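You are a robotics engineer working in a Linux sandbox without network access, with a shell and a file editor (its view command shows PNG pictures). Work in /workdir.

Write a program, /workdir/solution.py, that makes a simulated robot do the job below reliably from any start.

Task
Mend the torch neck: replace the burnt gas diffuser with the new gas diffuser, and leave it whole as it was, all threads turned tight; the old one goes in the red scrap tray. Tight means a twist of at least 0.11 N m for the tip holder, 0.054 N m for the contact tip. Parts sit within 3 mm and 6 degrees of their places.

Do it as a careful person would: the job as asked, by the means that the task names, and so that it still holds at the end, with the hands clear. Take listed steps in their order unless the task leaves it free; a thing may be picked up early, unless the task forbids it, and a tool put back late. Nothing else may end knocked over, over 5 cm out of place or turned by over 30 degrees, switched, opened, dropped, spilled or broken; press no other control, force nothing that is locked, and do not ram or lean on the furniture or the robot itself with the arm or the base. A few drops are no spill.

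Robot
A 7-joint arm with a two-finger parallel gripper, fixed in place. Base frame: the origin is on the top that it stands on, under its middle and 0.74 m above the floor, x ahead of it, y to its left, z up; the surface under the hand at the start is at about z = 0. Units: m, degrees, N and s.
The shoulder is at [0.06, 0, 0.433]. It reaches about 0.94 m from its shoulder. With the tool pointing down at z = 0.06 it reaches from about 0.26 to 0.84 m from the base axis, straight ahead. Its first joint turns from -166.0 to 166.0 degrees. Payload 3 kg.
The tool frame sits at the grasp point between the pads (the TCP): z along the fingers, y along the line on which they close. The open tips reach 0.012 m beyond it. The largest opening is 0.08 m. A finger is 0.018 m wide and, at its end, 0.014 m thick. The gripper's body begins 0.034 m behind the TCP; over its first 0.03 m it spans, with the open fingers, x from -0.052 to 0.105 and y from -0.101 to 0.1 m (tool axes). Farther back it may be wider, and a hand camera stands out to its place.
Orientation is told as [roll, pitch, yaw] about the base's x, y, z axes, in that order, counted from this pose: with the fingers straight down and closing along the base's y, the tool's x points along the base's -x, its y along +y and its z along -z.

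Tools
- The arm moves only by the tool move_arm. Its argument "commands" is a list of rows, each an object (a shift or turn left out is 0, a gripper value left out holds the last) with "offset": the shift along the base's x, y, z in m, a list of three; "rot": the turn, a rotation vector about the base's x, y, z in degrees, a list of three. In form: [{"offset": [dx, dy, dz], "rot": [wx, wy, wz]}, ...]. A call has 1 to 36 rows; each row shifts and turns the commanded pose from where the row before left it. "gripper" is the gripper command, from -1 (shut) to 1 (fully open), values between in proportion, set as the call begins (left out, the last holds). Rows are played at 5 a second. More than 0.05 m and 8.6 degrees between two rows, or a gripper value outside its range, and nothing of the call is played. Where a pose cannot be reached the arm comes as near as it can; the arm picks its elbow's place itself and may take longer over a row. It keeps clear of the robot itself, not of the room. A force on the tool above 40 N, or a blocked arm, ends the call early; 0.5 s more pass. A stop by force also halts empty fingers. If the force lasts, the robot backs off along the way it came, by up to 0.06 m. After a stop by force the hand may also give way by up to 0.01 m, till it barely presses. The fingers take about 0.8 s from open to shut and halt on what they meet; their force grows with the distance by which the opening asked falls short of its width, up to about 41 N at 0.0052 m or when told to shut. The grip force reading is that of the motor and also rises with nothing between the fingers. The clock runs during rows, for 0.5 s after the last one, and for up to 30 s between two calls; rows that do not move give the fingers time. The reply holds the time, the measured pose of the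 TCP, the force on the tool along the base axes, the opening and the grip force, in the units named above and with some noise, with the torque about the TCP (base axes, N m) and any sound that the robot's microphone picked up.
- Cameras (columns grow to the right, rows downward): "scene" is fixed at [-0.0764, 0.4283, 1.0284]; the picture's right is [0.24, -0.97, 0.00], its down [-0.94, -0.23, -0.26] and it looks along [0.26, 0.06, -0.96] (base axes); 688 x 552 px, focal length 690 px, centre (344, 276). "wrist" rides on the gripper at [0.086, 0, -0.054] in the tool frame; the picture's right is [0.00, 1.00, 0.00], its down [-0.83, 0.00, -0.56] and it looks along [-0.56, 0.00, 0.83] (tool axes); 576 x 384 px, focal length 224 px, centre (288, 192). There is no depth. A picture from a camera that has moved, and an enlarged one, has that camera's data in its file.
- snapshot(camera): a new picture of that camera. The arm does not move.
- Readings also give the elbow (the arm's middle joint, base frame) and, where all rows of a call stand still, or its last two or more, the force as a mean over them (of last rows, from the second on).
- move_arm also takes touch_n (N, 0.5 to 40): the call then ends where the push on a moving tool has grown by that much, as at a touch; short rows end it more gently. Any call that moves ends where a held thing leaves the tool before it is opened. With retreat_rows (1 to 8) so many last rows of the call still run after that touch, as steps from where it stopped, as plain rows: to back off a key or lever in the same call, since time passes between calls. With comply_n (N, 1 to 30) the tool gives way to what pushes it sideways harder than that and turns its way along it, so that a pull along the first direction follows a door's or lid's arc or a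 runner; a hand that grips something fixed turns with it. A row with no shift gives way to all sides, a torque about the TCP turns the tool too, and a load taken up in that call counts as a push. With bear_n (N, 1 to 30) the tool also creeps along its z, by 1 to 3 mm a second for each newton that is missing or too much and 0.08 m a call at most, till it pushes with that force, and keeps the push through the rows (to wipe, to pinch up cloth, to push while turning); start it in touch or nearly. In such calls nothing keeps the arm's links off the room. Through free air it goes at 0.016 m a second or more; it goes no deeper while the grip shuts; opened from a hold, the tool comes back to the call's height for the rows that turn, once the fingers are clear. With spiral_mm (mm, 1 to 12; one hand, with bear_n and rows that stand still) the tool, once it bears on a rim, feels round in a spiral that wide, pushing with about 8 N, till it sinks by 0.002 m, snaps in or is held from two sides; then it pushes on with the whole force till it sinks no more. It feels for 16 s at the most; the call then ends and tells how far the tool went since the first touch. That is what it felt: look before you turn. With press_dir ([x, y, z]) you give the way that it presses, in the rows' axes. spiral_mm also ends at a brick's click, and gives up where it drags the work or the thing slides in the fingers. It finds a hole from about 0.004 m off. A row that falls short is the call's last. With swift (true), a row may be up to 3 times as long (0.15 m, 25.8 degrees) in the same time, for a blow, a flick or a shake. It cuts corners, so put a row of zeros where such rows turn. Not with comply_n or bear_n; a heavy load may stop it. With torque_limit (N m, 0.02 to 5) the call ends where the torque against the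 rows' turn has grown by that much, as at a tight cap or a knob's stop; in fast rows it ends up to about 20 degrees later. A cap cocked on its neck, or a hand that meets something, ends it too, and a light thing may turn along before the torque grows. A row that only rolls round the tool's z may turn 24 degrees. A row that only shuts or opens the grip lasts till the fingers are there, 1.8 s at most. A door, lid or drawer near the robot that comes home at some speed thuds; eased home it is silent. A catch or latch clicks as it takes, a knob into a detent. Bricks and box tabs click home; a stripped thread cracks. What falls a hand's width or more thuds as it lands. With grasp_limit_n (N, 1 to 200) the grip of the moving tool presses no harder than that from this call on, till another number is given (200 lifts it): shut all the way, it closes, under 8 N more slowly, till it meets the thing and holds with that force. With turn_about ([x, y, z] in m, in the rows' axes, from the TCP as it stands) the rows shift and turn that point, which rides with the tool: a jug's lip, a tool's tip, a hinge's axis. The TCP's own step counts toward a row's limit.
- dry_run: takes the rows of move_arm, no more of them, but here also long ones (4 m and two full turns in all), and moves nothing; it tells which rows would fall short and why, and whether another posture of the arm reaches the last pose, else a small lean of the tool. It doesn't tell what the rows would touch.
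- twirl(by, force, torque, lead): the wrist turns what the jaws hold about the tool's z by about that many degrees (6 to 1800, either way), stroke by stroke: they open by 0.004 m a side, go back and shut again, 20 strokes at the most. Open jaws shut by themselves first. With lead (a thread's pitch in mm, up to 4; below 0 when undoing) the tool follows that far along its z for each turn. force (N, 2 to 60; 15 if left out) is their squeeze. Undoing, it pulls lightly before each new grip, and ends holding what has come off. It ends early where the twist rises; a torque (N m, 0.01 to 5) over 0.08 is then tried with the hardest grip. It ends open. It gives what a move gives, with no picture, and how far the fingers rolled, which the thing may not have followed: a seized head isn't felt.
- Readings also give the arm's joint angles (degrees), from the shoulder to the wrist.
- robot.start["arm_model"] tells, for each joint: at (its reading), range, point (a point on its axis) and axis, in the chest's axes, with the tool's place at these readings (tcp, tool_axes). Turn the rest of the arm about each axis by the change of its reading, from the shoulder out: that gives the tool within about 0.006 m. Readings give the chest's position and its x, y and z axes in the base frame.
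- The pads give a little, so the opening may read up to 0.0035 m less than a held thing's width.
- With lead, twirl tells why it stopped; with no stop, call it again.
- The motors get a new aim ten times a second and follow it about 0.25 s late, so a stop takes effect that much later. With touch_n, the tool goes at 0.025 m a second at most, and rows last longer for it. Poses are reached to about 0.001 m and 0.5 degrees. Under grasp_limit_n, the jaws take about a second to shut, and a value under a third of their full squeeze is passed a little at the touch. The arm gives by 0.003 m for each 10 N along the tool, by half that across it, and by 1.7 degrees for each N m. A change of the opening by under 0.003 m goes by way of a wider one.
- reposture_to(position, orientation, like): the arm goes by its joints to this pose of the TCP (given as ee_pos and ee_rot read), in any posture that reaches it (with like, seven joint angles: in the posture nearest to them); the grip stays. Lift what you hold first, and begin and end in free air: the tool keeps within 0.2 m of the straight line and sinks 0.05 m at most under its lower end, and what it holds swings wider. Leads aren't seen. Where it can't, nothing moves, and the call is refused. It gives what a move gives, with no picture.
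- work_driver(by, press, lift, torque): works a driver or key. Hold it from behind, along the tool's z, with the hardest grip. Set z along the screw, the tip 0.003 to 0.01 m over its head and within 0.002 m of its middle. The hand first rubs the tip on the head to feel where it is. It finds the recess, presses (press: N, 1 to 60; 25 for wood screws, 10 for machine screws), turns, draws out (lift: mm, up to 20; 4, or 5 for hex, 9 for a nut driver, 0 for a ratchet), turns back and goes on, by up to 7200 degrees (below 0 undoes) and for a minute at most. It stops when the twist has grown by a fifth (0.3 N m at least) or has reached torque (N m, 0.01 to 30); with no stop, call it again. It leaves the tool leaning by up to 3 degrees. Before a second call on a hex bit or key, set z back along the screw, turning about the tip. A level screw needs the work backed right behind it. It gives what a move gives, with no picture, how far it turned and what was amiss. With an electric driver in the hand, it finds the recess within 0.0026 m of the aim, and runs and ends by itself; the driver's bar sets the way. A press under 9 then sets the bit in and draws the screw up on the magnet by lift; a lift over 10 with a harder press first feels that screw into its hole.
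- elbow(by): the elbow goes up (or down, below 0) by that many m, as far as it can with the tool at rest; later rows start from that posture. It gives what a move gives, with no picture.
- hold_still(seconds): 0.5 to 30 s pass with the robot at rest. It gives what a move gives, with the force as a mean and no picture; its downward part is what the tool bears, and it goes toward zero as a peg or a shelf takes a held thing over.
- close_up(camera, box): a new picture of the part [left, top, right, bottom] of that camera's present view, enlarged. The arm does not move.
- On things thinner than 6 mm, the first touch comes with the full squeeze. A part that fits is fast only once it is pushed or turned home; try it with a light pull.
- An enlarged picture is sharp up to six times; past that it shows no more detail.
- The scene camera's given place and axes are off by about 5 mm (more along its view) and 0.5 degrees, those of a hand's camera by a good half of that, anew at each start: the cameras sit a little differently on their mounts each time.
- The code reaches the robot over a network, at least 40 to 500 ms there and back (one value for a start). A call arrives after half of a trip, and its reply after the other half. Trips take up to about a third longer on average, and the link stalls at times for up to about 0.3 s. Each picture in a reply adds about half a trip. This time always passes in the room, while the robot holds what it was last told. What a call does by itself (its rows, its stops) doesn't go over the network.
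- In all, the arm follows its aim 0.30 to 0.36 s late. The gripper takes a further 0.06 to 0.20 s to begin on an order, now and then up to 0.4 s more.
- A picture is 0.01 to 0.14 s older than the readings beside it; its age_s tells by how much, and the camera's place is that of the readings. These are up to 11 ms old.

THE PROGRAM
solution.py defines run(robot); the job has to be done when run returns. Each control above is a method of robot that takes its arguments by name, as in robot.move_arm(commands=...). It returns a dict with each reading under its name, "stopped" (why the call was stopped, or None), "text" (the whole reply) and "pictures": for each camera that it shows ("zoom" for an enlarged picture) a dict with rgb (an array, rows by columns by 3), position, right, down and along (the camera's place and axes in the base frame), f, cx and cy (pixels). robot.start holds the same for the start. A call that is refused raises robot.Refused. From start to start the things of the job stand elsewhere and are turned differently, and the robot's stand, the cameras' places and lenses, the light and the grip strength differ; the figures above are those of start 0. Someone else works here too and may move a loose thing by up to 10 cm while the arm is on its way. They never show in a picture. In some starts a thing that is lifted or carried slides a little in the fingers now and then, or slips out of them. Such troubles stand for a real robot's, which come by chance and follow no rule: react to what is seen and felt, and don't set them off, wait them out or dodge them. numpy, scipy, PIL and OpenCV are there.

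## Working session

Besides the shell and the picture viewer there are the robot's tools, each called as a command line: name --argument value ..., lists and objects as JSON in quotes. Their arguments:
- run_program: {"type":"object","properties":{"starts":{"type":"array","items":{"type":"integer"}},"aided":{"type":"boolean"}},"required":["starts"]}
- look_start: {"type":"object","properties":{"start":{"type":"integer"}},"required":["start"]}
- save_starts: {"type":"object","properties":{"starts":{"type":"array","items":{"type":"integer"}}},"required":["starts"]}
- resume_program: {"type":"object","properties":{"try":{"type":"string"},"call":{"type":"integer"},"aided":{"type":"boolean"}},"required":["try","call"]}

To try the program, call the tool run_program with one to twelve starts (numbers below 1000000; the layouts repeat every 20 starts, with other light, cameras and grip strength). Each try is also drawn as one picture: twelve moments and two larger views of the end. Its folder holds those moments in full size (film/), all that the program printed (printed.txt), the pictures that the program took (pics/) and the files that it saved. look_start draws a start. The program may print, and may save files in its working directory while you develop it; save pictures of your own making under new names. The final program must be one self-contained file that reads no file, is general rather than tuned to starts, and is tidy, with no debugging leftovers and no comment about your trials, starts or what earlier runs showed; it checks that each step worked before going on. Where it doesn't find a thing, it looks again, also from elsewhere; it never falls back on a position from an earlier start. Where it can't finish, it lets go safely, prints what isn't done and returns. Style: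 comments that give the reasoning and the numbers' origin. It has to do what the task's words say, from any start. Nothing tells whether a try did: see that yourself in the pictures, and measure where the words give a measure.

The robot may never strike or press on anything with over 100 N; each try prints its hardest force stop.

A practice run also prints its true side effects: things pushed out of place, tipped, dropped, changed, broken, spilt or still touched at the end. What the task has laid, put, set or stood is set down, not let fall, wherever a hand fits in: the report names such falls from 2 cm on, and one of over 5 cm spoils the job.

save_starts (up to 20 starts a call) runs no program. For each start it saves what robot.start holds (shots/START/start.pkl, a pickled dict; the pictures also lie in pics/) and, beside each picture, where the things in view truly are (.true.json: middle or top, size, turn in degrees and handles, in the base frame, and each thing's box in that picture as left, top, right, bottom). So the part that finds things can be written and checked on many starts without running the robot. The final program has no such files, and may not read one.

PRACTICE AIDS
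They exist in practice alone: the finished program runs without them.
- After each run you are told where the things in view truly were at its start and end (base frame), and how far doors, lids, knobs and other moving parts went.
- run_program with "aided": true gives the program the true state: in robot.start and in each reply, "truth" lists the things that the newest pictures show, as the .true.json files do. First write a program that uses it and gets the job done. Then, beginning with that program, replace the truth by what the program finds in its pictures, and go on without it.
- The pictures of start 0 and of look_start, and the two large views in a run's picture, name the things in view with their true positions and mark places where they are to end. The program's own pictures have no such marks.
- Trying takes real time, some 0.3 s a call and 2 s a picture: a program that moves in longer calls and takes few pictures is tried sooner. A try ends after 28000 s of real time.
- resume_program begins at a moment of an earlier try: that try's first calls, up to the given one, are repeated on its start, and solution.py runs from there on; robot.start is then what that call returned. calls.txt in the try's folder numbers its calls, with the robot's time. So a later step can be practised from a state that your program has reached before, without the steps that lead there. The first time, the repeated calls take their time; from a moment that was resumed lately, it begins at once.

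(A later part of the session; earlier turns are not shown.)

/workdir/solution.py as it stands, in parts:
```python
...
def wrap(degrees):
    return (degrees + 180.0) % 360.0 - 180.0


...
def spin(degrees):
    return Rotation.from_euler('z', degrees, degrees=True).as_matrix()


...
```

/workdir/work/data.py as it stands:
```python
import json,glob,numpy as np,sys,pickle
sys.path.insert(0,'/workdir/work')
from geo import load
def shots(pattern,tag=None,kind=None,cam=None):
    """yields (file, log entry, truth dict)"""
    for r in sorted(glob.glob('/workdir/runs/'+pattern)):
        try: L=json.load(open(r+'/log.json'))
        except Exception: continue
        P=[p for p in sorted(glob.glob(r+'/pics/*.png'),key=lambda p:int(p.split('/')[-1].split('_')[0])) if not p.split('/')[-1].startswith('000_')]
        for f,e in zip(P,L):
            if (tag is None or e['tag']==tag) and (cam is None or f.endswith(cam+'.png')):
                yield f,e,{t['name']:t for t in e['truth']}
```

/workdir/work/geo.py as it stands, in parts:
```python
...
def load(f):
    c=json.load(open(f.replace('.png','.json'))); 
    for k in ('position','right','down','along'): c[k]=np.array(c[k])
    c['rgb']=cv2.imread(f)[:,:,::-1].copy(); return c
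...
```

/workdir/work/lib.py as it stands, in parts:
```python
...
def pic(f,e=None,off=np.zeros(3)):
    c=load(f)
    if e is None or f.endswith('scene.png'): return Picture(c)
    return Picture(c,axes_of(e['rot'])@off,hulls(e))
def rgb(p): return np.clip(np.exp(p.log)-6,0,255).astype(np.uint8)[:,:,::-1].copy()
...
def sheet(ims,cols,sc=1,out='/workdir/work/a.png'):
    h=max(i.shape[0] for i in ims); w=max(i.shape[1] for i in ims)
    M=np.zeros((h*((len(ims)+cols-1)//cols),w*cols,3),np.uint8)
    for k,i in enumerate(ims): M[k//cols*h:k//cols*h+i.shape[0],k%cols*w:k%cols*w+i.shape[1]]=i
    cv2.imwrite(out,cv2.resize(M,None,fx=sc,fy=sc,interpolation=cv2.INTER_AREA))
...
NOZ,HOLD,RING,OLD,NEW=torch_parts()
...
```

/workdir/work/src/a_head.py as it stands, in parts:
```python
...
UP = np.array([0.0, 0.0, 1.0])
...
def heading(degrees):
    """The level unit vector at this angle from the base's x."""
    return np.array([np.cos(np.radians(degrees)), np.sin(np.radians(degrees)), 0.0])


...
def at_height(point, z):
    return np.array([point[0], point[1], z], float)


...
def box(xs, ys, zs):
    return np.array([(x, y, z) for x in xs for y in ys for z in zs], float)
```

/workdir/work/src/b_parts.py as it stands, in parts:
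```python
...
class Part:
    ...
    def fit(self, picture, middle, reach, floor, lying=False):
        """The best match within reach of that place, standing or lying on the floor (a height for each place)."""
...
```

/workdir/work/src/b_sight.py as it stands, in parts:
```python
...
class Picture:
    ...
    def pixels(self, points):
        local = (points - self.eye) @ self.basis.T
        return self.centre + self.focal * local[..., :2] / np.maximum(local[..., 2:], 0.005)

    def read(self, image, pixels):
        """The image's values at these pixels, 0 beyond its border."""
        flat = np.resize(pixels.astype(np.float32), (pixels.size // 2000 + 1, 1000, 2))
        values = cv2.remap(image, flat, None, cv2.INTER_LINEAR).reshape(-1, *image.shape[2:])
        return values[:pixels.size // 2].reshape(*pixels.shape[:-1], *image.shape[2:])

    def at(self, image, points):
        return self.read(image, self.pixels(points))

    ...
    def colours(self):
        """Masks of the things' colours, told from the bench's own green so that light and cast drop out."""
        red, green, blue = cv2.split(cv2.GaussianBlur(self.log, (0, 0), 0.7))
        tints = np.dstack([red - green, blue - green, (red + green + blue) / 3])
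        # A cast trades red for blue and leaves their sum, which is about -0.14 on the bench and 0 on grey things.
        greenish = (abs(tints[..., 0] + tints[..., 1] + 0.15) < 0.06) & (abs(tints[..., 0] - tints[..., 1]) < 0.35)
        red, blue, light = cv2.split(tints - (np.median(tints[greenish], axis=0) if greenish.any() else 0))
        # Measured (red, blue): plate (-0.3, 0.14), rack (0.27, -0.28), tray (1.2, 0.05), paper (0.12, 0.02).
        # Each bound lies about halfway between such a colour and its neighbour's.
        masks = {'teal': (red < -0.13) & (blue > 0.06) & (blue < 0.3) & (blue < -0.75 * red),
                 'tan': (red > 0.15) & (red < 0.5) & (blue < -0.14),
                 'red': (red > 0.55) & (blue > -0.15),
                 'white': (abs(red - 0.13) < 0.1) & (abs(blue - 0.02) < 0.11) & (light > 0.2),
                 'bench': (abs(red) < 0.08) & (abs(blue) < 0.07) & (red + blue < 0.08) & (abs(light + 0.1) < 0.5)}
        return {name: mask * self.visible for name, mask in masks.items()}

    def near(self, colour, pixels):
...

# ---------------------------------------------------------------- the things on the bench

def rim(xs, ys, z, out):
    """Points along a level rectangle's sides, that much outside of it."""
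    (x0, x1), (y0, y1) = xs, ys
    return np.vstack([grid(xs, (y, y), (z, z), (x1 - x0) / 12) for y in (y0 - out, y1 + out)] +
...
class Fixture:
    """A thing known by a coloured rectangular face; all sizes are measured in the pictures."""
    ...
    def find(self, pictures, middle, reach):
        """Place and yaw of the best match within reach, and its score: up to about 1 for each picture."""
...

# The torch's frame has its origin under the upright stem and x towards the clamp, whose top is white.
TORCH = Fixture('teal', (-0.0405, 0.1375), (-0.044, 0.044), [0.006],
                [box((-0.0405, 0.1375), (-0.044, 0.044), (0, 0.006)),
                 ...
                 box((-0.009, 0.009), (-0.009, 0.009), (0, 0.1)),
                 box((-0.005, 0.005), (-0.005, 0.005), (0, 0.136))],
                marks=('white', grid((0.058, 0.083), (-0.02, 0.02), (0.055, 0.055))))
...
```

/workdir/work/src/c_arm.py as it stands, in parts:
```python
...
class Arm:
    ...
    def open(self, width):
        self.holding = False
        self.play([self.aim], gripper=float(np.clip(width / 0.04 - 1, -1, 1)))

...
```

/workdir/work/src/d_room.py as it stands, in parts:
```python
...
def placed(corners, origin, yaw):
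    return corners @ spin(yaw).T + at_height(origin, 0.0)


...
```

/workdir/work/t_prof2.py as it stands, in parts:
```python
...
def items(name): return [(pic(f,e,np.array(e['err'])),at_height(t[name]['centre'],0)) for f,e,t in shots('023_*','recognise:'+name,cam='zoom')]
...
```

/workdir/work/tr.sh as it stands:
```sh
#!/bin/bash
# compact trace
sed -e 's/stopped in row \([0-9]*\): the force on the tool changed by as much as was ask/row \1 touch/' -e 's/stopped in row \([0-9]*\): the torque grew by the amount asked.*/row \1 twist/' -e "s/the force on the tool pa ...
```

View /workdir/work/a.png

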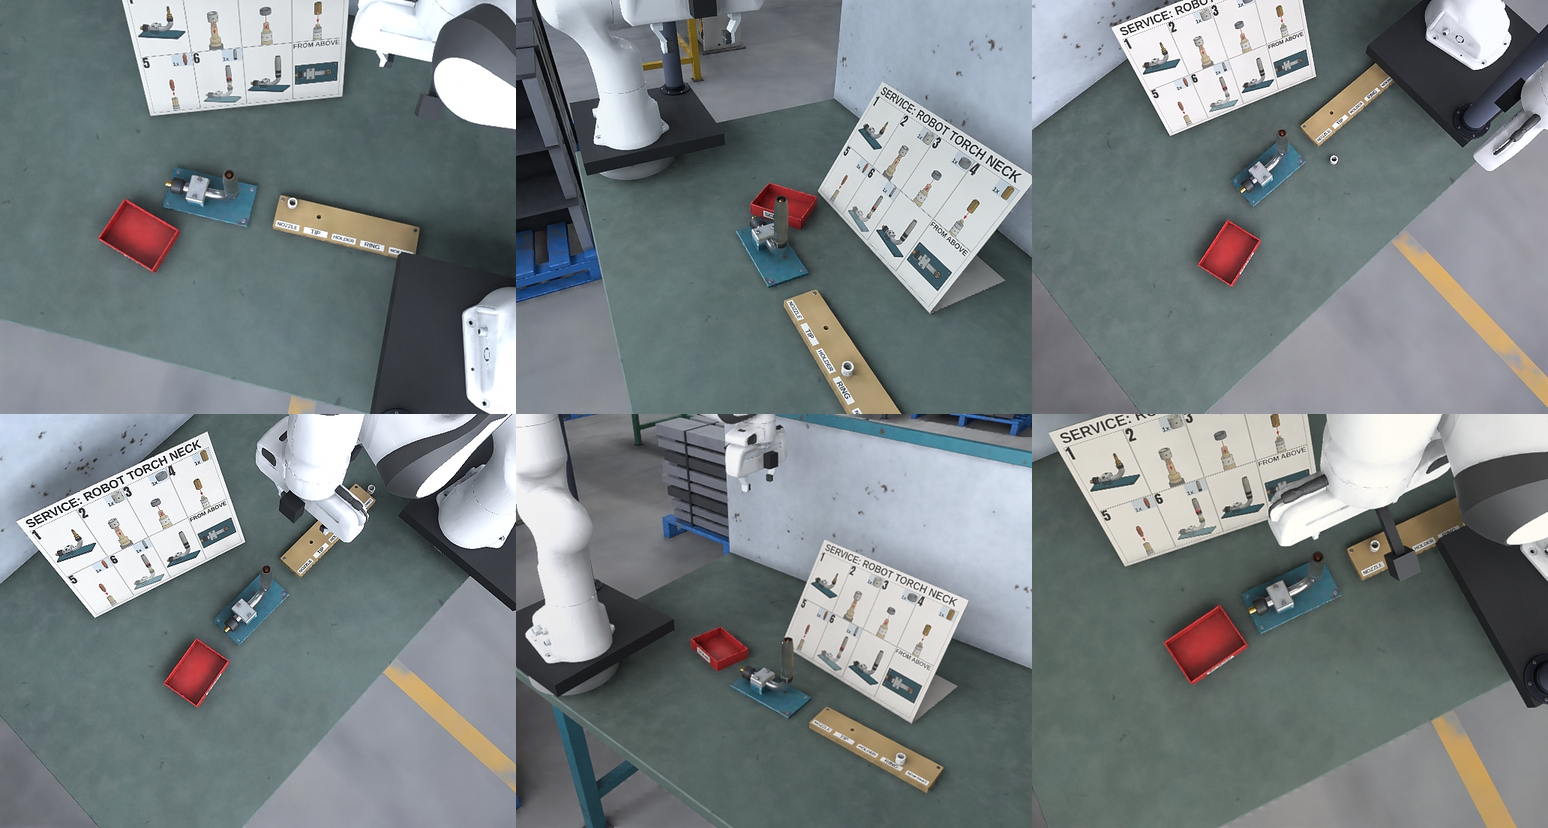

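```bash
cd /workdir; grep -H "MOVED\|SLID" runs/02[345]_*/trace.txt | cut -c1-170; echo; grep -h "spiral_mm" runs/02[35]_*/trace.txt | sed -e 's/.*spiral_mm.: 4}//' | cut -c1-330 | head -50; python - <<'E'
import pickle,numpy as np,json
for s in range(20):
    d=pickle.load(open(f'shots/{s}/start.pkl','rb'))
    T={}
    for c in('scene','wrist'):
        j=json.load(open(f'shots/{s}/pics/000_{c}.true.json'))
        for t in (j if isinstance(j,list) else j['things']): T[t['name']]=t
    n=T.get('gas nozzle'); l=T.get('leaflet')
    out=''
    if n and l:
        a=np.radians(n['yaw']+180); v=np.array(l.get('centre',l.get('top')))-n['centre']
        out=(round(v[0]*np.cos(a)+v[1]*np.sin(a),2),round(-v[0]*np.sin(a)+v[1]*np.cos(a),2))
    print(s,d['ee_pos'],d['joint angles'],n and n['centre'],out)
E
```

```text
runs/023_start0/trace.txt:   MOVED tip holder [0.19, 0.55, 0.138] [0.331, 0.508, 0.013] 0 158.9
runs/023_start0/trace.txt:   MOVED new gas diffuser [0.211, 0.432, 0.022] [0.181, 0.428, 0.022] 0 222.4
runs/023_start13/trace.txt:   MOVED tip holder [0.55, 0.21, 0.138] [0.411, 0.088, 0.013] 0 155.4
runs/023_start13/trace.txt:   SLID new diffuser [-0.7  0.   2.1] tilt 0 w 0.0179 241.6
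runs/023_start7/trace.txt:   MOVED tip holder [0.24, 0.5, 0.138] [0.101, 0.64, 0.013] 0 189.2
runs/025_start14/trace.txt:   SLID tip holder [2.  0.2 2.4] tilt 0 w 0.0148 384.5
runs/025_start2/trace.txt:   SLID tip holder [ 0.6  0.5 27.5] tilt 1 w 0.0102 171.6
runs/025_start2/trace.txt:   SLID tip holder [-1.5  0.1 27.9] tilt 2 w 0.0104 177.2
runs/025_start2/trace.txt:   SLID spatter ring [ 1.1 -0.2  2.2] tilt 1 w 0.018 194.8
runs/025_start3/trace.txt:   SLID tip holder [ 2.1 -0.2  1.5] tilt 1 w 0.0152 322.1
runs/025_start3/trace.txt:   SLID nozzle [-5.5  1.2 25.4] tilt 12 w 0.0234 438.3
runs/025_start3/trace.txt:   SLID nozzle [-20.6  -0.3  17.9] tilt 40 w 0.0231 445.5
runs/025_start3/trace.txt:   SLID nozzle [-14.   -0.4  22.4] tilt 29 w 0.023 455.0
runs/025_start3/trace.txt:   SLID nozzle [-0.8  1.7 27.1] tilt 5 w 0.0227 460.6
runs/025_start3/trace.txt:   SLID nozzle [-4.8  0.9 26.8] tilt 10 w 0.0226 470.4
runs/025_start3/trace.txt:   MOVED gas nozzle [0.16, 0.46, 0.09] [0.095, 0.462, 0.02] 82 476.2
runs/025_start4/trace.txt:   SLID nozzle [ 0.9 -0.2  1.8] tilt 4 w 0.026 72.7
runs/025_start5/trace.txt:   MOVED new gas diffuser [0.347, 0.147, 0.008] [0.415, 0.104, 0.008] 0 279.0
runs/025_start5/trace.txt:   MOVED new gas diffuser [0.415, 0.104, 0.008] [0.425, 0.098, 0.008] 0 279.0
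runs/025_start9/trace.txt:   SLID nozzle [ 1.3 -1.6 26.8] tilt 3 w 0.0228 76.7

 255.2 [0.5507, 0.2094, 0.116] [0.3, 0.0, 90.0] F [-0.7, -0.6, 1.7] Tz -0.01 w 0.0179 stopped in row 5: it sank and bears again, or is held from two sides;   []
 333.2 [0.2386, 0.5006, 0.1139] [-0.3, -0.1, -0.2] F [0.6, -1.3, 1.1] Tz 0.0 w 0.018 stopped in row 5: it sank and bears again, or is held from two sides;   []
 533.3 [0.2385, 0.5003, 0.1543] [-0.5, 0.0, 154.1] F [0.9, 0.2, -2.5] Tz -0.01 w 0.0264 stopped in row 5: it sank and bears again, or is held from two sides;  snap []
 363.1 [0.2397, 0.4499, 0.1302] [-0.2, -0.4, 165.4] F [-1.1, 1.1, 0.9] Tz 0.01 w 0.018 stopped in row 5: it sank and bears again, or is held from two sides;   []
 413.6 [0.2384, 0.4495, 0.1566] [-0.5, 0.5, -156.9] F [0.9, -0.2, 0.6] Tz 0.0 w 0.0161 stopped in row 5: it sank and bears again, or is held from two sides;   []
 349.5 [0.1893, 0.5491, 0.1321] [0.8, -0.1, -0.4] F [0.9, 1.0, 0.3] Tz -0.03 w 0.0179 stopped in row 5: it sank and bears again, or is held from two sides;   []
 397.1 [0.1891, 0.5491, 0.1588] [-0.2, 0.3, -148.4] F [0.3, 2.1, -0.2] Tz 0.01 w 0.0148 stopped in row 5: it sank and bears again, or is held from two sides;   []
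 405.1 [0.189, 0.5492, 0.1587] [-0.1, 0.6, -148.6] F [-0.3, 0.6, 1.0] Tz -0.05 w 0.0148 stopped in row 5: it sank and bears again, or is held from two sides;   []
 327.8 [0.1881, 0.4488, 0.1577] [-0.2, 0.1, -151.0] F [0.2, 0.3, 0.9] Tz -0.02 w 0.0152 stopped in row 5: it sank and bears again, or is held from two sides;   []
 453.7 [0.1795, 0.4522, 0.2023] [1.0, -1.1, 151.8] F [-0.4, 0.6, -2.1] Tz 0.0 w 0.023 stopped in row 5: it sank and bears again, or is held from two sides;   []
 460.6 [0.1691, 0.4567, 0.1781] [-0.7, 0.7, 152.1] F [-0.7, 0.9, -1.6] Tz 0.01 w 0.0227 stopped in row 5: it sank and bears again, or is held from two sides;   []
 470.4 [0.1645, 0.4593, 0.106] [0.1, 2.2, 152.1] F [-0.9, -2.5, 13.3] Tz 0.02 w 0.0226   []
 345.2 [0.1907, 0.4007, 0.1291] [-0.1, -0.1, -109.1] F [-0.2, -0.6, 0.8] Tz 0.01 w 0.0176 stopped in row 5: it sank and bears again, or is held from two sides;   []
0 [0.3072, 0.3082, 0.447] [48.8, -27.6, 2.3, 144.1, 1.2, 63.5, 50.3] [0.19, 0.55, 0.133] 
1 [0.2758, 0.3528, 0.4244] [56.7, -22.9, 1.8, 143.5, 0.8, 59.4, 57.9] [0.24, 0.5, 0.133] 
2 [0.4763, 0.0849, 0.4629] [10.2, -22.8, 1.2, 137.6, 0.5, 65.2, 11.1] [0.55, 0.19, 0.133] 
3 [0.0582, 0.5182, 0.4275] [69.3, -5.0, 20.5, 124.6, 2.0, 60.1, 88.7] [0.19, 0.45, 0.133] 
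4 [0.4325, 0.22, 0.3789] [28.5, -16.0, 2.1, 144.3, 0.7, 51.7, 30.0] [0.24, 0.5, 0.133] 
5 [0.1014, 0.4023, 0.3848] [73.7, -21.9, 10.3, 148.6, 4.8, 53.1, 80.4] [0.24, 0.4, 0.133] 
6 [0.0394, 0.5178, 0.3647] [89.5, -0.4, 2.8, 129.5, 0.0, 50.9, 92.3] [0.19, 0.4, 0.133] 
7 [0.3983, 0.2508, 0.3631] [34.2, -16.6, 2.4, 147.5, 0.9, 49.1, 35.9] [0.24, 0.5, 0.133] (np.float64(0.06), np.float64(-0.22))
8 [-0.2262, 0.3423, 0.4291] [69.8, -30.9, 54.7, 136.3, 27.4, 65.5, 108.1] [0.09, 0.55, 0.133] 
9 [0.4283, -0.2212, 0.3772] [5.7, -20.2, -36.0, 144.6, -14.8, 52.8, -19.5] [0.5, -0.24, 0.133] 
10 [0.1897, 0.5065, 0.3971] [74.2, -2.1, 1.4, 126.3, 0.1, 55.8, 75.6] [0.5, 0.24, 0.133] 
11 [0.1504, 0.4386, 0.4494] [76.4, -18.0, 1.8, 135.3, 0.6, 62.7, 77.9] [0.19, 0.45, 0.133] 
12 [0.3416, 0.3428, 0.4556] [48.1, -19.1, 2.3, 135.3, 0.8, 63.7, 50.0] [0.24, 0.45, 0.133] (np.float64(0.04), np.float64(-0.27))
13 [0.3488, 0.4159, 0.3786] [53.1, -3.5, 2.1, 130.9, 0.2, 52.6, 55.1] [0.55, 0.21, 0.133] 
14 [0.0892, 0.5258, 0.4038] [81.3, -1.9, 5.5, 125.1, 0.2, 56.9, 86.7] [0.19, 0.55, 0.133] 
15 [0.3444, 0.2504, 0.4237] [39.8, -29.5, 1.4, 149.1, 0.8, 60.4, 40.7] [0.19, 0.55, 0.133] 
16 [0.4313, 0.1018, 0.3592] [13.7, -22.9, 1.6, 153.9, 0.8, 48.9, 14.7] [0.523, 0.255, 0.133] 
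17 [0.2648, 0.3657, 0.4188] [59.2, -21.5, 1.5, 143.1, 0.7, 58.3, 60.2] [0.24, 0.4, 0.133] 
18 [0.4796, 0.0733, 0.44] [8.4, -21.5, 1.4, 139.9, 0.6, 61.6, 9.5] [0.55, 0.21, 0.133] (np.float64(-0.0), np.float64(-0.26))
19 [0.3958, 0.1589, 0.3655] [23.5, -26.2, 1.8, 155.7, 1.1, 50.5, 24.5] [0.452, 0.325, 0.133] (np.float64(-0.08), np.float64(-0.27))
```

```bash
cd /workdir; cat solution.py | head -40; cat runs/027_start8/printed.txt | cut -c1-260 | head -30
```

```text
"""Mend a torch neck: swap its burnt gas diffuser for the new one."""
from collections import namedtuple
from functools import cached_property, partial
from itertools import islice, product

import cv2
import numpy as np
from scipy.spatial import ConvexHull
from scipy.spatial.transform import Rotation

UP = np.array([0.0, 0.0, 1.0])


class Trouble(Exception):
    """A step did not work; the caller may look again and retry."""


class Slipped(Trouble):
    """The part has left the fingers."""


class Lost(Trouble):
    """A part is nowhere to be seen."""


def heading(degrees):
    """The level unit vector at this angle from the base's x."""
    return np.array([np.cos(np.radians(degrees)), np.sin(np.radians(degrees)), 0.0])


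def bearing(vector):
    return float(np.degrees(np.arctan2(vector[1], vector[0])))


def wrap(degrees):
    return (degrees + 180.0) % 360.0 - 180.0


def unit(vector):
    return vector / np.linalg.norm(vector, axis=-1, keepdims=True)
no [0.06, 0.2, 0.7] 80 it found no way there; nothing moved
no [0.06, 0.2, 0.8] 80 it found no way there; nothing moved
no [-0.05, 0.15, 0.75] 80 it found no way there; nothing moved
no [-0.1, 0.1, 0.7] 80 it found no way there; nothing moved
REP [-0.2, 0.05, 0.6] 80 [-0.2005, 0.0499, 0.5999] [115.6, -63.4, 26.7, 135.3, 24.4, 104.0, 54.4] [0.1328, -0.2431, 0.6418] None 4.1
DONE [61.5, -30.4, 25.3, 144.6, 14.0, 64.0, -2.5] None
```

```bash
cd /workdir/work; python - <<'E'
from lib import *
for r in sorted(glob.glob('/workdir/runs/02[35]_*')):
    L=json.load(open(r+'/log.json')); P=L[-1].get('places',{})
    if 'white' in P:
        t=np.array(P['teal']); 
        print(r[-10:],[(k,((np.array(v)-t)[:2]@spin(t[2])[:2,:2]).round(3).tolist(),round(wrap(v[2]-t[2]))) for k,v in P.items() if k!='teal'])
E
tail -30 ../solution.py; ../work/tr.sh ../runs/025_start8 | head -20; cat ../runs/026_start8/printed.txt | cut -c1-200 | head -20
```

```text
023_start0 [('red', [0.168, 0.112], -18), ('tan', [-0.232, 0.001], 179), ('white', [0.024, -0.218], -161)]
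23_start13 [('red', [0.261, 0.098], 21), ('tan', [-0.233, -0.002], 0), ('white', [0.089, -0.188], -165)]
023_start7 [('red', [0.266, 0.04], 17), ('tan', [-0.233, -0.001], -1), ('white', [0.071, -0.125], 173)]
        legs = list(zip(corners, corners[1:]))
        if all(clearance(within_reach(pose)) >= wanted for a, b in legs for pose in arm.line(a, b, 0.02)):
            path = [start]
            for pose in [within_reach(pose) for a, b in legs for pose in arm.line(a, b)][:-1] + [goal]:
                path += arm.line(path[-1], pose, 0.048, 8.2)
            return path[1:]
    return None


def differ(a, b):
    return bool(np.linalg.norm(a.p - b.p) > 1e-5 or abs(a.yaw - b.yaw) + abs(a.pitch - b.pitch) > 1e-3)


def run(robot):
    arm=Arm(robot); a=arm.aim
    goal=Pose(np.array([.065,.395,.44]),80,0)
    def rep(p,yaw,like=None):
        try:
            k={} if like is None else dict(like=like)
            r=robot.reposture_to(position=list(map(float,p)),orientation=[0,0,yaw],**k); print('REP',p,yaw,r['ee_pos'],r['joint angles'],r['elbow'],r['stopped'],r['time_s']); arm.reply=r; arm.take_over(); return True
        except robot.Refused as e: print('no',p,yaw,e)
    def fin():
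        if arm.reposture(goal): print('DONE',arm.reply['joint angles'],arm.reply['stopped']); return True
    for p in ([.06,.2,.7],[.06,.2,.8],[-.05,.15,.75],[-.1,.1,.7],[-.2,.05,.6],[-.2,.05,.7]):
        if rep(p,80,[90,-40,0,100,0,120,10]):
            if fin(): return
    rep([-.226,.342,.8],45)
    if fin(): return
    rep([0,.2,.8],45)
    fin()
[0 t=0.0] find_torch
  REFUSED reposture_to it found no way there; nothing moved
  REFUSED reposture_to it found no way there; nothing moved
    ! 6 dry_run {}    ["would fall short: row 3 (row 3: the arm would meet the robot's body; short by 0.031 m and 0.0 degrees; another posture of the arm reaches the last pose)"]
    ! 7 dry_run {}    ["would fall short: row 3 (row 3: the arm would meet the robot's body; short by 0.033 m and 0.0 degrees; another posture of the arm reaches the last pose)"]
  REFUSED reposture_to it found no way there; nothing moved
    ! 11 dry_run {}    ["would fall short: row 1, 2, 3 (row 1: the arm would meet the robot's body; short by 0.025 m and 0.0 degrees; another posture of the arm reaches the last pose)"]
    ! 12 dry_run {}    ["would fall short: row 1, 2, 3 (row 1: the arm would meet the robot's body; short by 0.023 m and 0.0 degrees; another posture of the arm reaches the last pose)"]
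    ! 13 dry_run {}    ["would fall short: row 1, 2, 3 (row 1: the arm would meet the robot's body; short by 0.023 m and 0.0 degrees; another posture of the arm reaches the last pose)"]
    ! 14 dry_run {}    ["would fall short: row 1, 2, 3 (row 1: the arm would meet the robot's body; short by 0.017 m and 0.0 degrees; another posture of the arm reaches the last pose)"]
    ! 15 dry_run {}    ["would fall short: row 1, 2, 3 (row 1: the arm would meet the robot's body; short by 0.022 m and 0.0 degrees; another posture of the arm reaches the last pose)"]
  REFUSED reposture_to it found no way there; nothing moved
    ! 17 dry_run {}    ["would fall short: row 1, 2, 3 (row 1: the arm would meet the robot's body; short by 0.025 m and 0.0 degrees; another posture of the arm reaches the last pose)"]
    ! 18 dry_run {}    ["would fall short: row 1, 2, 3 (row 1: the arm would meet the robot's body; short by 0.023 m and 0.0 degrees; another posture of the arm reaches the last pose)"]
    ! 19 dry_run {}    ["would fall short: row 1, 2, 3 (row 1: the arm would meet the robot's body; short by 0.023 m and 0.0 degrees; another posture of the arm reaches the last pose)"]
    ! 20 dry_run {}    ["would fall short: row 1, 2, 3 (row 1: the arm would meet the robot's body; short by 0.017 m and 0.0 degrees; another posture of the arm reaches the last pose)"]
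    ! 21 dry_run {}    ["would fall short: row 1, 2, 3 (row 1: the arm would meet the robot's body; short by 0.022 m and 0.0 degrees; another posture of the arm reaches the last pose)"]
  REFUSED reposture_to it found no way there; nothing moved
    ! 23 dry_run {}    ["would fall short: row 1, 2, 3 (row 1: the arm would meet the robot's body; short by 0.025 m and 0.0 degrees; another posture of the arm reaches the last pose)"]
    ! 24 dry_run {}    ["would fall short: row 1, 2, 3 (row 1: the arm would meet the robot's body; short by 0.023 m and 0.0 degrees; another posture of the arm reaches the last pose)"]
z0.43 yaw0 ([0.01, 0.37, 0.43], " the arm would meet the robot's body")
z0.43 yaw130 ([-0.05, 0.36, 0.43], " the arm would meet the robot's body")
z0.55 yaw0 ([-0.05, 0.36, 0.55], " the arm would meet the robot's body")
z0.55 yaw130 ([-0.05, 0.36, 0.55], " the arm would meet the robot's body")
z0.65 yaw0 ([-0.23, 0.34, 0.65], " the arm would meet the robot's body")
z0.65 yaw130 ([-0.23, 0.34, 0.65], " the arm would meet the robot's body")
z0.75 yaw0 ([-0.23, 0.34, 0.64], " the arm would meet the robot's body")
z0.75 yaw130 ([-0.23, 0.34, 0.66], " the arm would meet the robot's body")
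z0.85 yaw0 ([-0.23, 0.34, 0.69], " the arm would meet the robot's body")
z0.85 yaw130 ([-0.23, 0.34, 0.64], " the arm would meet the robot's body")
z0.6 pitch-45 ([-0.23, 0.34, 0.55], " the arm would meet the robot's body")
z0.6 pitch-90 ([-0.23, 0.34, 0.54], " the arm would meet the robot's body")
z0.75 pitch-45 ([-0.23, 0.34, 0.66], " the arm would meet the robot's body")
z0.75 pitch-90 ([-0.23, 0.34, 0.67], " the arm would meet the robot's body")
REP [-0.226, 0.342, 0.6] [83.7, -26.5, 36.1, 114.7, 15.4, 87.3, 70.9] [0.0008, -0.0771, 0.7468]
REP [-0.226, 0.342, 0.8] [21.1, -35.0, 59.3, 63.6, 38.9, 128.7, 57.1] [-0.1002, 0.0139, 0.7169]
no [-0.1, 0.3, 0.7] it found no way there; nothing moved
REP [0, 0.2, 0.8] [98.9, -42.3, 2.8, 98.0, 2.2, 124.1, 57.4] [0.0796, -0.1513, 0.723]
REP [-0.3, 0, 0.45] [101.2, -76.9, 55.0, 143.5, 54.0, 98.7, 85.9] [0.0525, -0.3036, 0.5514]
REP [0.06, 0.3, 0.8] [83.9, -85.6, 23.5, 127.9, 16.6, 77.2, 43.5] [-0.0065, -0.3031, 0.5336]Traceback (most recent call last):
  File "<stdin>", line 3, in <module>
FileNotFoundError: [Errno 2] No such file or directory: '/workdir/runs/023_start8/log.json'
```

```bash
cd /workdir/work; python - <<'E'
from lib import *
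import os
for r in sorted(glob.glob('/workdir/runs/025_*')):
    if not os.path.exists(r+'/log.json'): continue
    L=json.load(open(r+'/log.json')); P=L[-1].get('places',{})
    if 'white' in P:
        t=np.array(P['teal']); 
        print(r[-10:],[(k,((np.array(v)-t)[:2]@spin(t[2])[:2,:2]).round(3).tolist(),round(wrap(v[2]-t[2]))) for k,v in P.items() if k!='teal'], 'base',((0-t)[:2]@spin(t[2])[:2,:2]).round(2))
E
python - <<'E'
import sys; sys.path.insert(0,'/workdir/work')
from lib import *
ims=[]
for tag in ('recognise:burnt diffuser','recognise:new diffuser','recognise:spatter ring'):
    n=0
    for f,e,t in shots('025_start[1456]',tag):
        if 'zoom' in f and n<6:
            im=cv2.imread(f); ims.append(cv2.resize(im,(256,256))); n+=1
    ims+= [np.zeros((256,256,3),np.uint8)]*(6-n)
sheet(ims,6)
E
```

```text
025_start1 [('red', [0.221, 0.079], 17), ('tan', [-0.234, -0.003], 0), ('white', [0.145, -0.264], 173)] base [-0.5   0.24]
25_start10 [('red', [0.26, -0.044], -13), ('tan', [-0.232, -0.003], -1), ('white', [-0.055, -0.149], 172)] base [0.5  0.24]
25_start11 [('red', [0.242, 0.018], -172), ('tan', [-0.232, -0.001], -1), ('white', [0.118, -0.178], 173)] base [-0.45  0.19]
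25_start12 [('red', [0.215, 0.064], -6), ('tan', [-0.232, -0.001], -1), ('white', [0.076, -0.18], 160)] base [-0.45  0.24]
25_start14 [('red', [0.258, -0.006], -159), ('tan', [-0.23, -0.006], 0), ('white', [0.021, -0.153], -175)] base [-0.55  0.19]
025_start2 [('red', [0.169, -0.089], -141), ('tan', [-0.232, -0.001], 180), ('white', [-0.01, -0.199], -179)] base [0.55 0.19]
025_start3 [('red', [0.232, -0.061], 32), ('tan', [-0.23, 0.0], -1), ('white', [-0.028, -0.288], 176)] base [-0.45  0.19]
025_start4 [('red', [0.131, 0.102], -7), ('tan', [-0.231, -0.002], -1), ('white', [0.024, -0.235], -163)] base [-0.5   0.24]
025_start5 [('red', [0.167, 0.087], -30), ('tan', [-0.231, -0.001], 179), ('white', [0.141, -0.114], 175)] base [-0.4   0.25]
025_start6 [('red', [0.264, -0.042], -2), ('tan', [-0.233, 0.001], -2), ('white', [0.139, -0.126], 174)] base [-0.4  0.2]
025_start9 [('red', [0.256, 0.02], 9), ('tan', [-0.231, -0.004], -1), ('white', [0.137, -0.197], 162)] base [-0.5   0.24]
```

View /workdir/work/a.png

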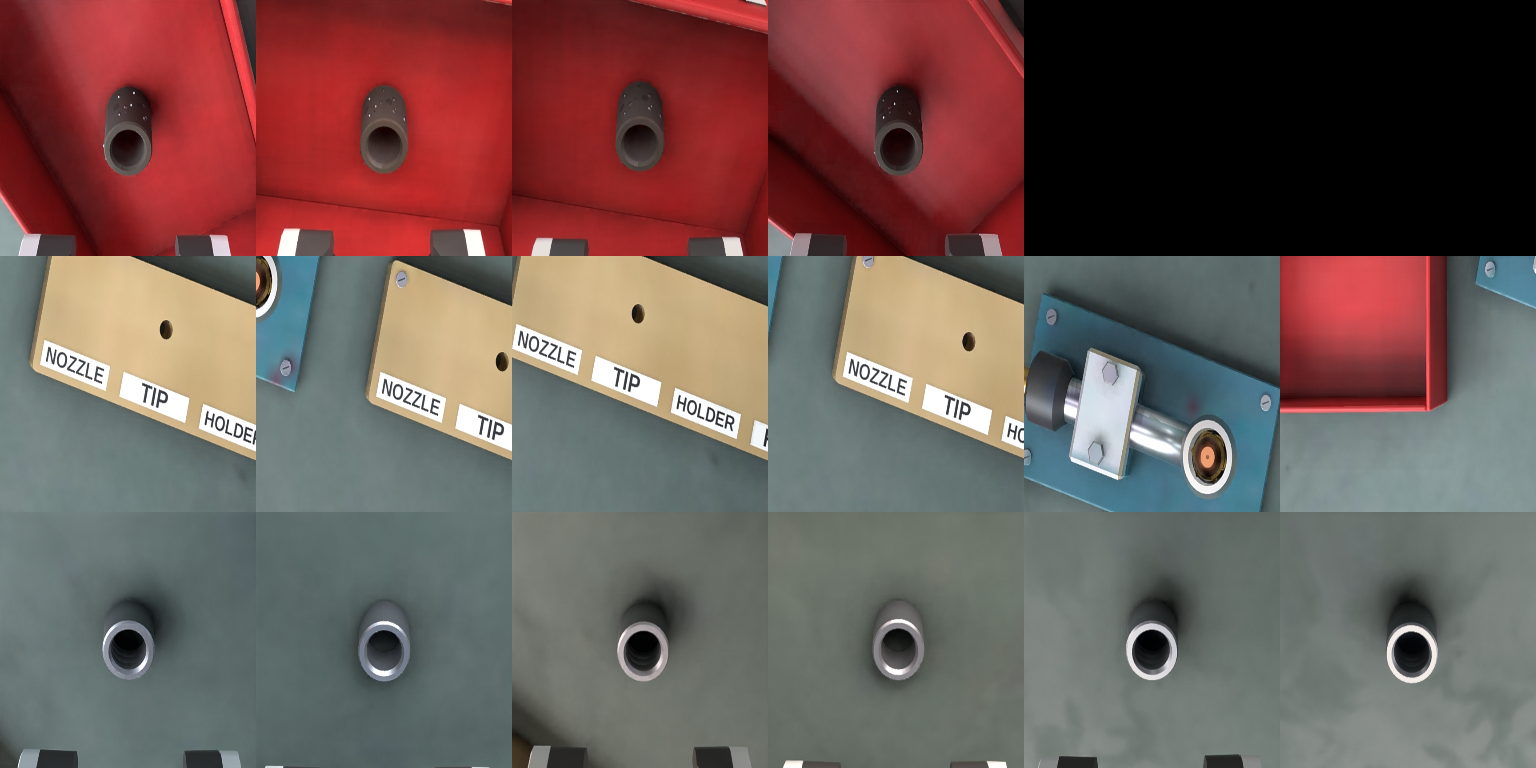

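```bash
cd /workdir/work; cat > t_rack.py <<'E'
from lib import *
ims=[]
for s in (9,1,5,10,4,12):
    for f,e,t in shots(f'025_start{s}','search:new diffuser',cam='wrist'):
        p=pic(f,e,np.array(e['err'])); pose=np.array(e['places']['tan']); im=rgb(p)
        c=placed(box((-.145,.145),(-.035,.035),(.014,)),pose,pose[2]); 
        u=p.pixels(c); k=4
        x0,y0=np.clip(u.min(0)-15,0,None).astype(int); x1,y1=(u.max(0)+15).astype(int)
        cr=cv2.resize(im[y0:y1,x0:x1],None,fx=k,fy=k,interpolation=cv2.INTER_CUBIC)
        for a in u: cv2.circle(cr,tuple(((a-[x0,y0]+.5)*k).astype(int)),2,(0,0,255),-1)
        ims.append(cr); break
sheet(ims,3,.7)
E
python t_rack.py
```

```text
(no output)
```

View /workdir/work/a.png

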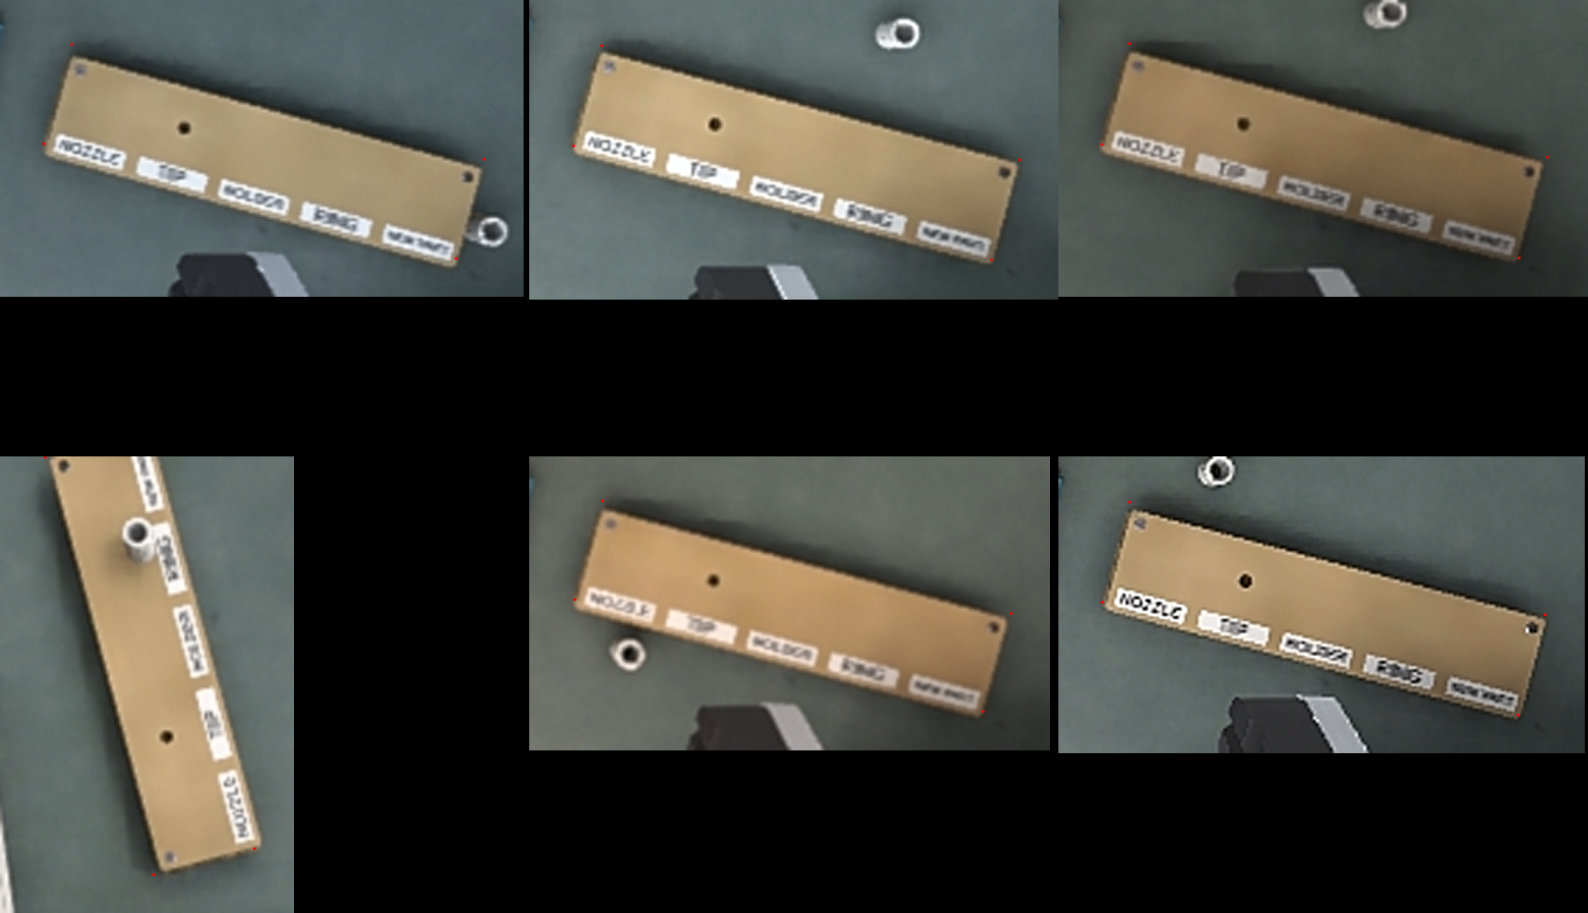

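```bash
cd /workdir/work; cp -r src src_025; python - <<'E'
import re
p='src/b_sight.py'; s=open(p).read()
s=s.replace("""        return {name: mask * self.visible for name, mask in masks.items()}
""","""        # The rack's labels are part of it: fill in what is no bench between tan places up to 0.03 m apart.
        filled = cv2.morphologyEx(masks['tan'].astype(np.uint8), cv2.MORPH_CLOSE, np.ones((19, 19)))
        masks['tan'] |= (filled > 0) & ~masks['bench']
        return {name: mask * self.visible for name, mask in masks.items()}
""")
open(p,'w').write(s)
E
cat > t_rack2.py <<'E'
from lib import *
for s in (9,1,5,10,4,12,2,3,6,11,14):
    P=[(pic(f,e,np.array(json.load(open(f.rsplit('/',2)[0]+'/log.json'))[-1]['err'])),e) for f,e,t in shots(f'025_start{s}','',cam='wrist')][:2]
    L=json.load(open(f'/workdir/runs/025_start{s}/log.json'))[-1]['places']; t=np.array(L['teal']); out=[]
    for w in (.033,.035):
        R=Fixture('tan', (-0.145, 0.145), (-w, w), [0.014], [])
        v,sc=R.find([p for p,e in P],at_height(t,0),.6)
        out.append((((v-t)[:2]@spin(t[2])[:2,:2]).round(4).tolist(),round(wrap(v[2]-t[2]),1),round(sc,2)))
    print(s,len(P),out)
E
python t_rack2.py
```

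```text
9 2 [([-0.2313, -0.0009], np.float64(179.8), 1.06), ([-0.2313, -0.0019], np.float64(0.2), 1.14)]
1 2 [([-0.229, -0.0045], np.float64(-179.8), 0.95), ([-0.2296, -0.0032], np.float64(-0.0), 1.11)]
5 2 [([-0.2306, -0.0018], np.float64(-0.4), 0.85), ([-0.2312, 0.0007], np.float64(-0.3), 1.05)]
10 2 [([-0.2325, -0.0044], np.float64(-179.7), 0.79), ([-0.2321, -0.0034], np.float64(179.4), 0.88)]
4 2 [([-0.2318, -0.003], np.float64(0.6), 0.91), ([-0.2313, -0.0003], np.float64(-0.6), 1.05)]
12 2 [([-0.2316, -0.0031], np.float64(-0.9), 0.92), ([-0.2316, 0.0], np.float64(179.6), 1.15)]
2 2 [([-0.231, -0.0038], np.float64(-0.5), 0.86), ([-0.2317, -0.0016], np.float64(-0.4), 0.85)]
3 2 [([-0.2305, -0.0013], np.float64(-1.3), 0.63), ([-0.233, 0.001], np.float64(-0.9), 0.73)]
6 2 [([-0.2329, -0.0005], np.float64(-1.3), 0.93), ([-0.2324, 0.0019], np.float64(178.4), 1.12)]
11 2 [([-0.2331, 0.0036], np.float64(-1.8), 0.62), ([-0.2327, 0.0002], np.float64(-0.8), 0.85)]
14 2 [([-0.232, -0.0056], np.float64(1.6), 0.56), ([-0.2325, -0.0051], np.float64(-179.6), 0.64)]
```

```bash
cd /workdir/work; python - <<'E'
p='src/b_sight.py'; s=open(p).read()
a=s.index("        # The rack's labels are part"); b=s.index("        return {name: mask * self.visible")
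s=s[:a]+"""        # The rack's labels count as rack: they are white and within 10 pixels of its tan.
        masks['tan'] |= masks['white'] & (cv2.dilate(masks['tan'].astype(np.uint8), np.ones((21, 21))) > 0)
        masks['tan'] = cv2.morphologyEx(masks['tan'].astype(np.uint8), cv2.MORPH_CLOSE, np.ones((7, 7)))
"""+s[b:]
open(p,'w').write(s)
E
python t_rack2.py; python - <<'E'
import sys; sys.path.insert(0,'/workdir/work')
from lib import *
ims=[]
for s in (9,1,10,3,11,14):
    for f,e,t in shots(f'025_start{s}','',cam='wrist'):
        p=pic(f,e); im=rgb(p); m=p.colours['tan']>0; im[m]=im[m]//2+np.array([120,0,120],np.uint8); ims.append(im); break
sheet(ims,3,.9)
E
```

```text
9 2 [([-0.2314, -0.001], np.float64(-0.3), 0.99), ([-0.2313, -0.0018], np.float64(-179.9), 1.07)]
1 2 [([-0.229, -0.0044], np.float64(-179.8), 0.95), ([-0.2297, -0.0031], np.float64(-0.1), 1.14)]
5 2 [([-0.2307, -0.0019], np.float64(-0.3), 0.86), ([-0.2312, 0.0007], np.float64(-0.3), 1.05)]
10 2 [([-0.233, -0.0034], np.float64(-179.5), 0.84), ([-0.2325, -0.0028], np.float64(179.6), 1.07)]
4 2 [([-0.2313, -0.0015], np.float64(-0.3), 0.93), ([-0.2318, -0.0015], np.float64(0.1), 1.08)]
12 2 [([-0.2314, -0.0027], np.float64(178.9), 0.94), ([-0.2315, 0.0], np.float64(-0.4), 1.16)]
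2 2 [([-0.2318, 0.0002], np.float64(179.7), 0.86), ([-0.2318, -0.0007], np.float64(-0.3), 1.1)]
3 2 [([-0.2328, 0.0005], np.float64(179.9), 0.64), ([-0.2329, 0.001], np.float64(-1.0), 0.84)]
6 2 [([-0.233, -0.0005], np.float64(-1.3), 0.96), ([-0.2328, 0.0015], np.float64(-1.4), 1.15)]
11 2 [([-0.2333, 0.0036], np.float64(-1.8), 0.61), ([-0.2324, 0.0007], np.float64(-1.0), 0.84)]
14 2 [([-0.2321, -0.0056], np.float64(-178.4), 0.6), ([-0.2306, -0.0022], np.float64(1.0), 0.72)]
```

View /workdir/work/a.png

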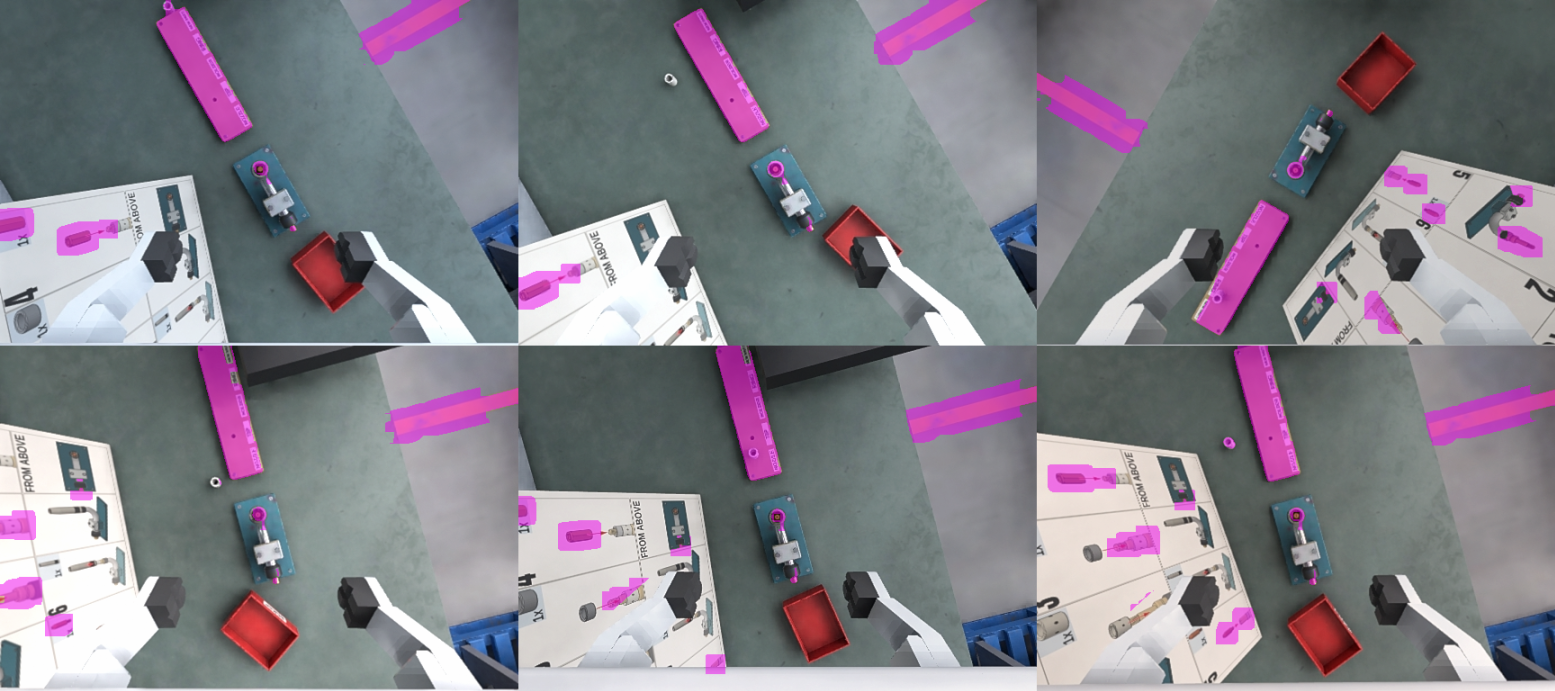

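```bash
cd /workdir/work; python - <<'E'
p='src/b_sight.py'; s=open(p).read()
a=s.index("        # The rack's labels count"); b=s.index("        return {name: mask * self.visible")
s=s[:a]+"""        # The rack's labels count as rack: they are up to 19 pixels long.
        filled = cv2.morphologyEx(masks['tan'].astype(np.uint8), cv2.MORPH_CLOSE, np.ones((19, 19)))
        masks['tan'] |= (filled > 0) & ~masks['bench']
"""+s[b:]
s=s.replace("""# The torch's frame has its origin under the upright stem and x towards the clamp, whose top is white.
""","""# The torch's frame has its origin under the upright stem and x towards the clamp, whose top is white. Its bodies
# are plate, clamp, neck, collar and stem, and the wall, along which it is screwed to the bench.
""")
s=s.replace("""                 box((-0.005, 0.005), (-0.005, 0.005), (0, 0.136))],""","""                 box((-0.005, 0.005), (-0.005, 0.005), (0, STEM_TOP)),
                 box((-1.0, 1.0), (-0.6, -0.465), (0, 1.2))],""")
s=s.replace("""# ---------------------------------------------------------------- the things on the bench
""","""# ---------------------------------------------------------------- the things on the bench

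STEM_TOP = 0.136

""")
open(p,'w').write(s)
E
cat > t_pale.py <<'E'
from lib import *
NAMES={'spatter ring':'spatter ring','burnt diffuser':'burnt gas diffuser','new diffuser':'new gas diffuser'}
PARTS={p.name:p for p in (RING,OLD,NEW)}
for n,part in PARTS.items():
    out=[]
    for f,e,t in shots('025_*','recognise:'+n,cam='zoom'):
        tt=t.get(NAMES[n])
        if tt is None or tt['tilt']>5: continue
        p=pic(f,e,np.array(e['err'])); foot=np.array(tt['centre'])-part.height/2*UP
        u=p.pixels(foot)
        if not ((u>50)&(u<p.size-50)).all(): continue
        seen=part.fit(p,foot,.004,lambda q:np.full(len(q),foot[2]))
        if seen.score<.5: continue
        mid=seen.foot+part.height/2*UP
        P=mid+.8*(np.array([seen.foot+z*UP+part.radius*heading(a) for z in np.linspace(0,part.height,5) for a in range(0,360,20)])-mid)
        g=np.exp(p.at(p.log,P).mean(axis=1))
        out.append(f"{np.median(g):.0f}/{np.percentile(g,75):.0f}")
    print(n,' '.join(out))
E
python t_pale.py
```

```text
spatter ring 94/142 108/134 101/135 81/161 210/216 88/260 106/181 119/128 116/137 114/171 95/228 80/169 122/142 76/206 82/208 86/215 101/145 54/139
burnt diffuser 64/91 57/85 46/78 30/63 84/94 35/72 47/74 78/86 63/71 39/67 35/70
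new diffuser 227/237 219/248 217/243 216/239 205/228 225/253 260/261 237/261 99/179 259/260 232/245 259/261 248/258 236/254 248/260 249/261 244/261 243/261 256/261 248/261 232/255 105/167 221/260 229/243 190/213 122/173 86/130 168/248 144/219 138/173
```

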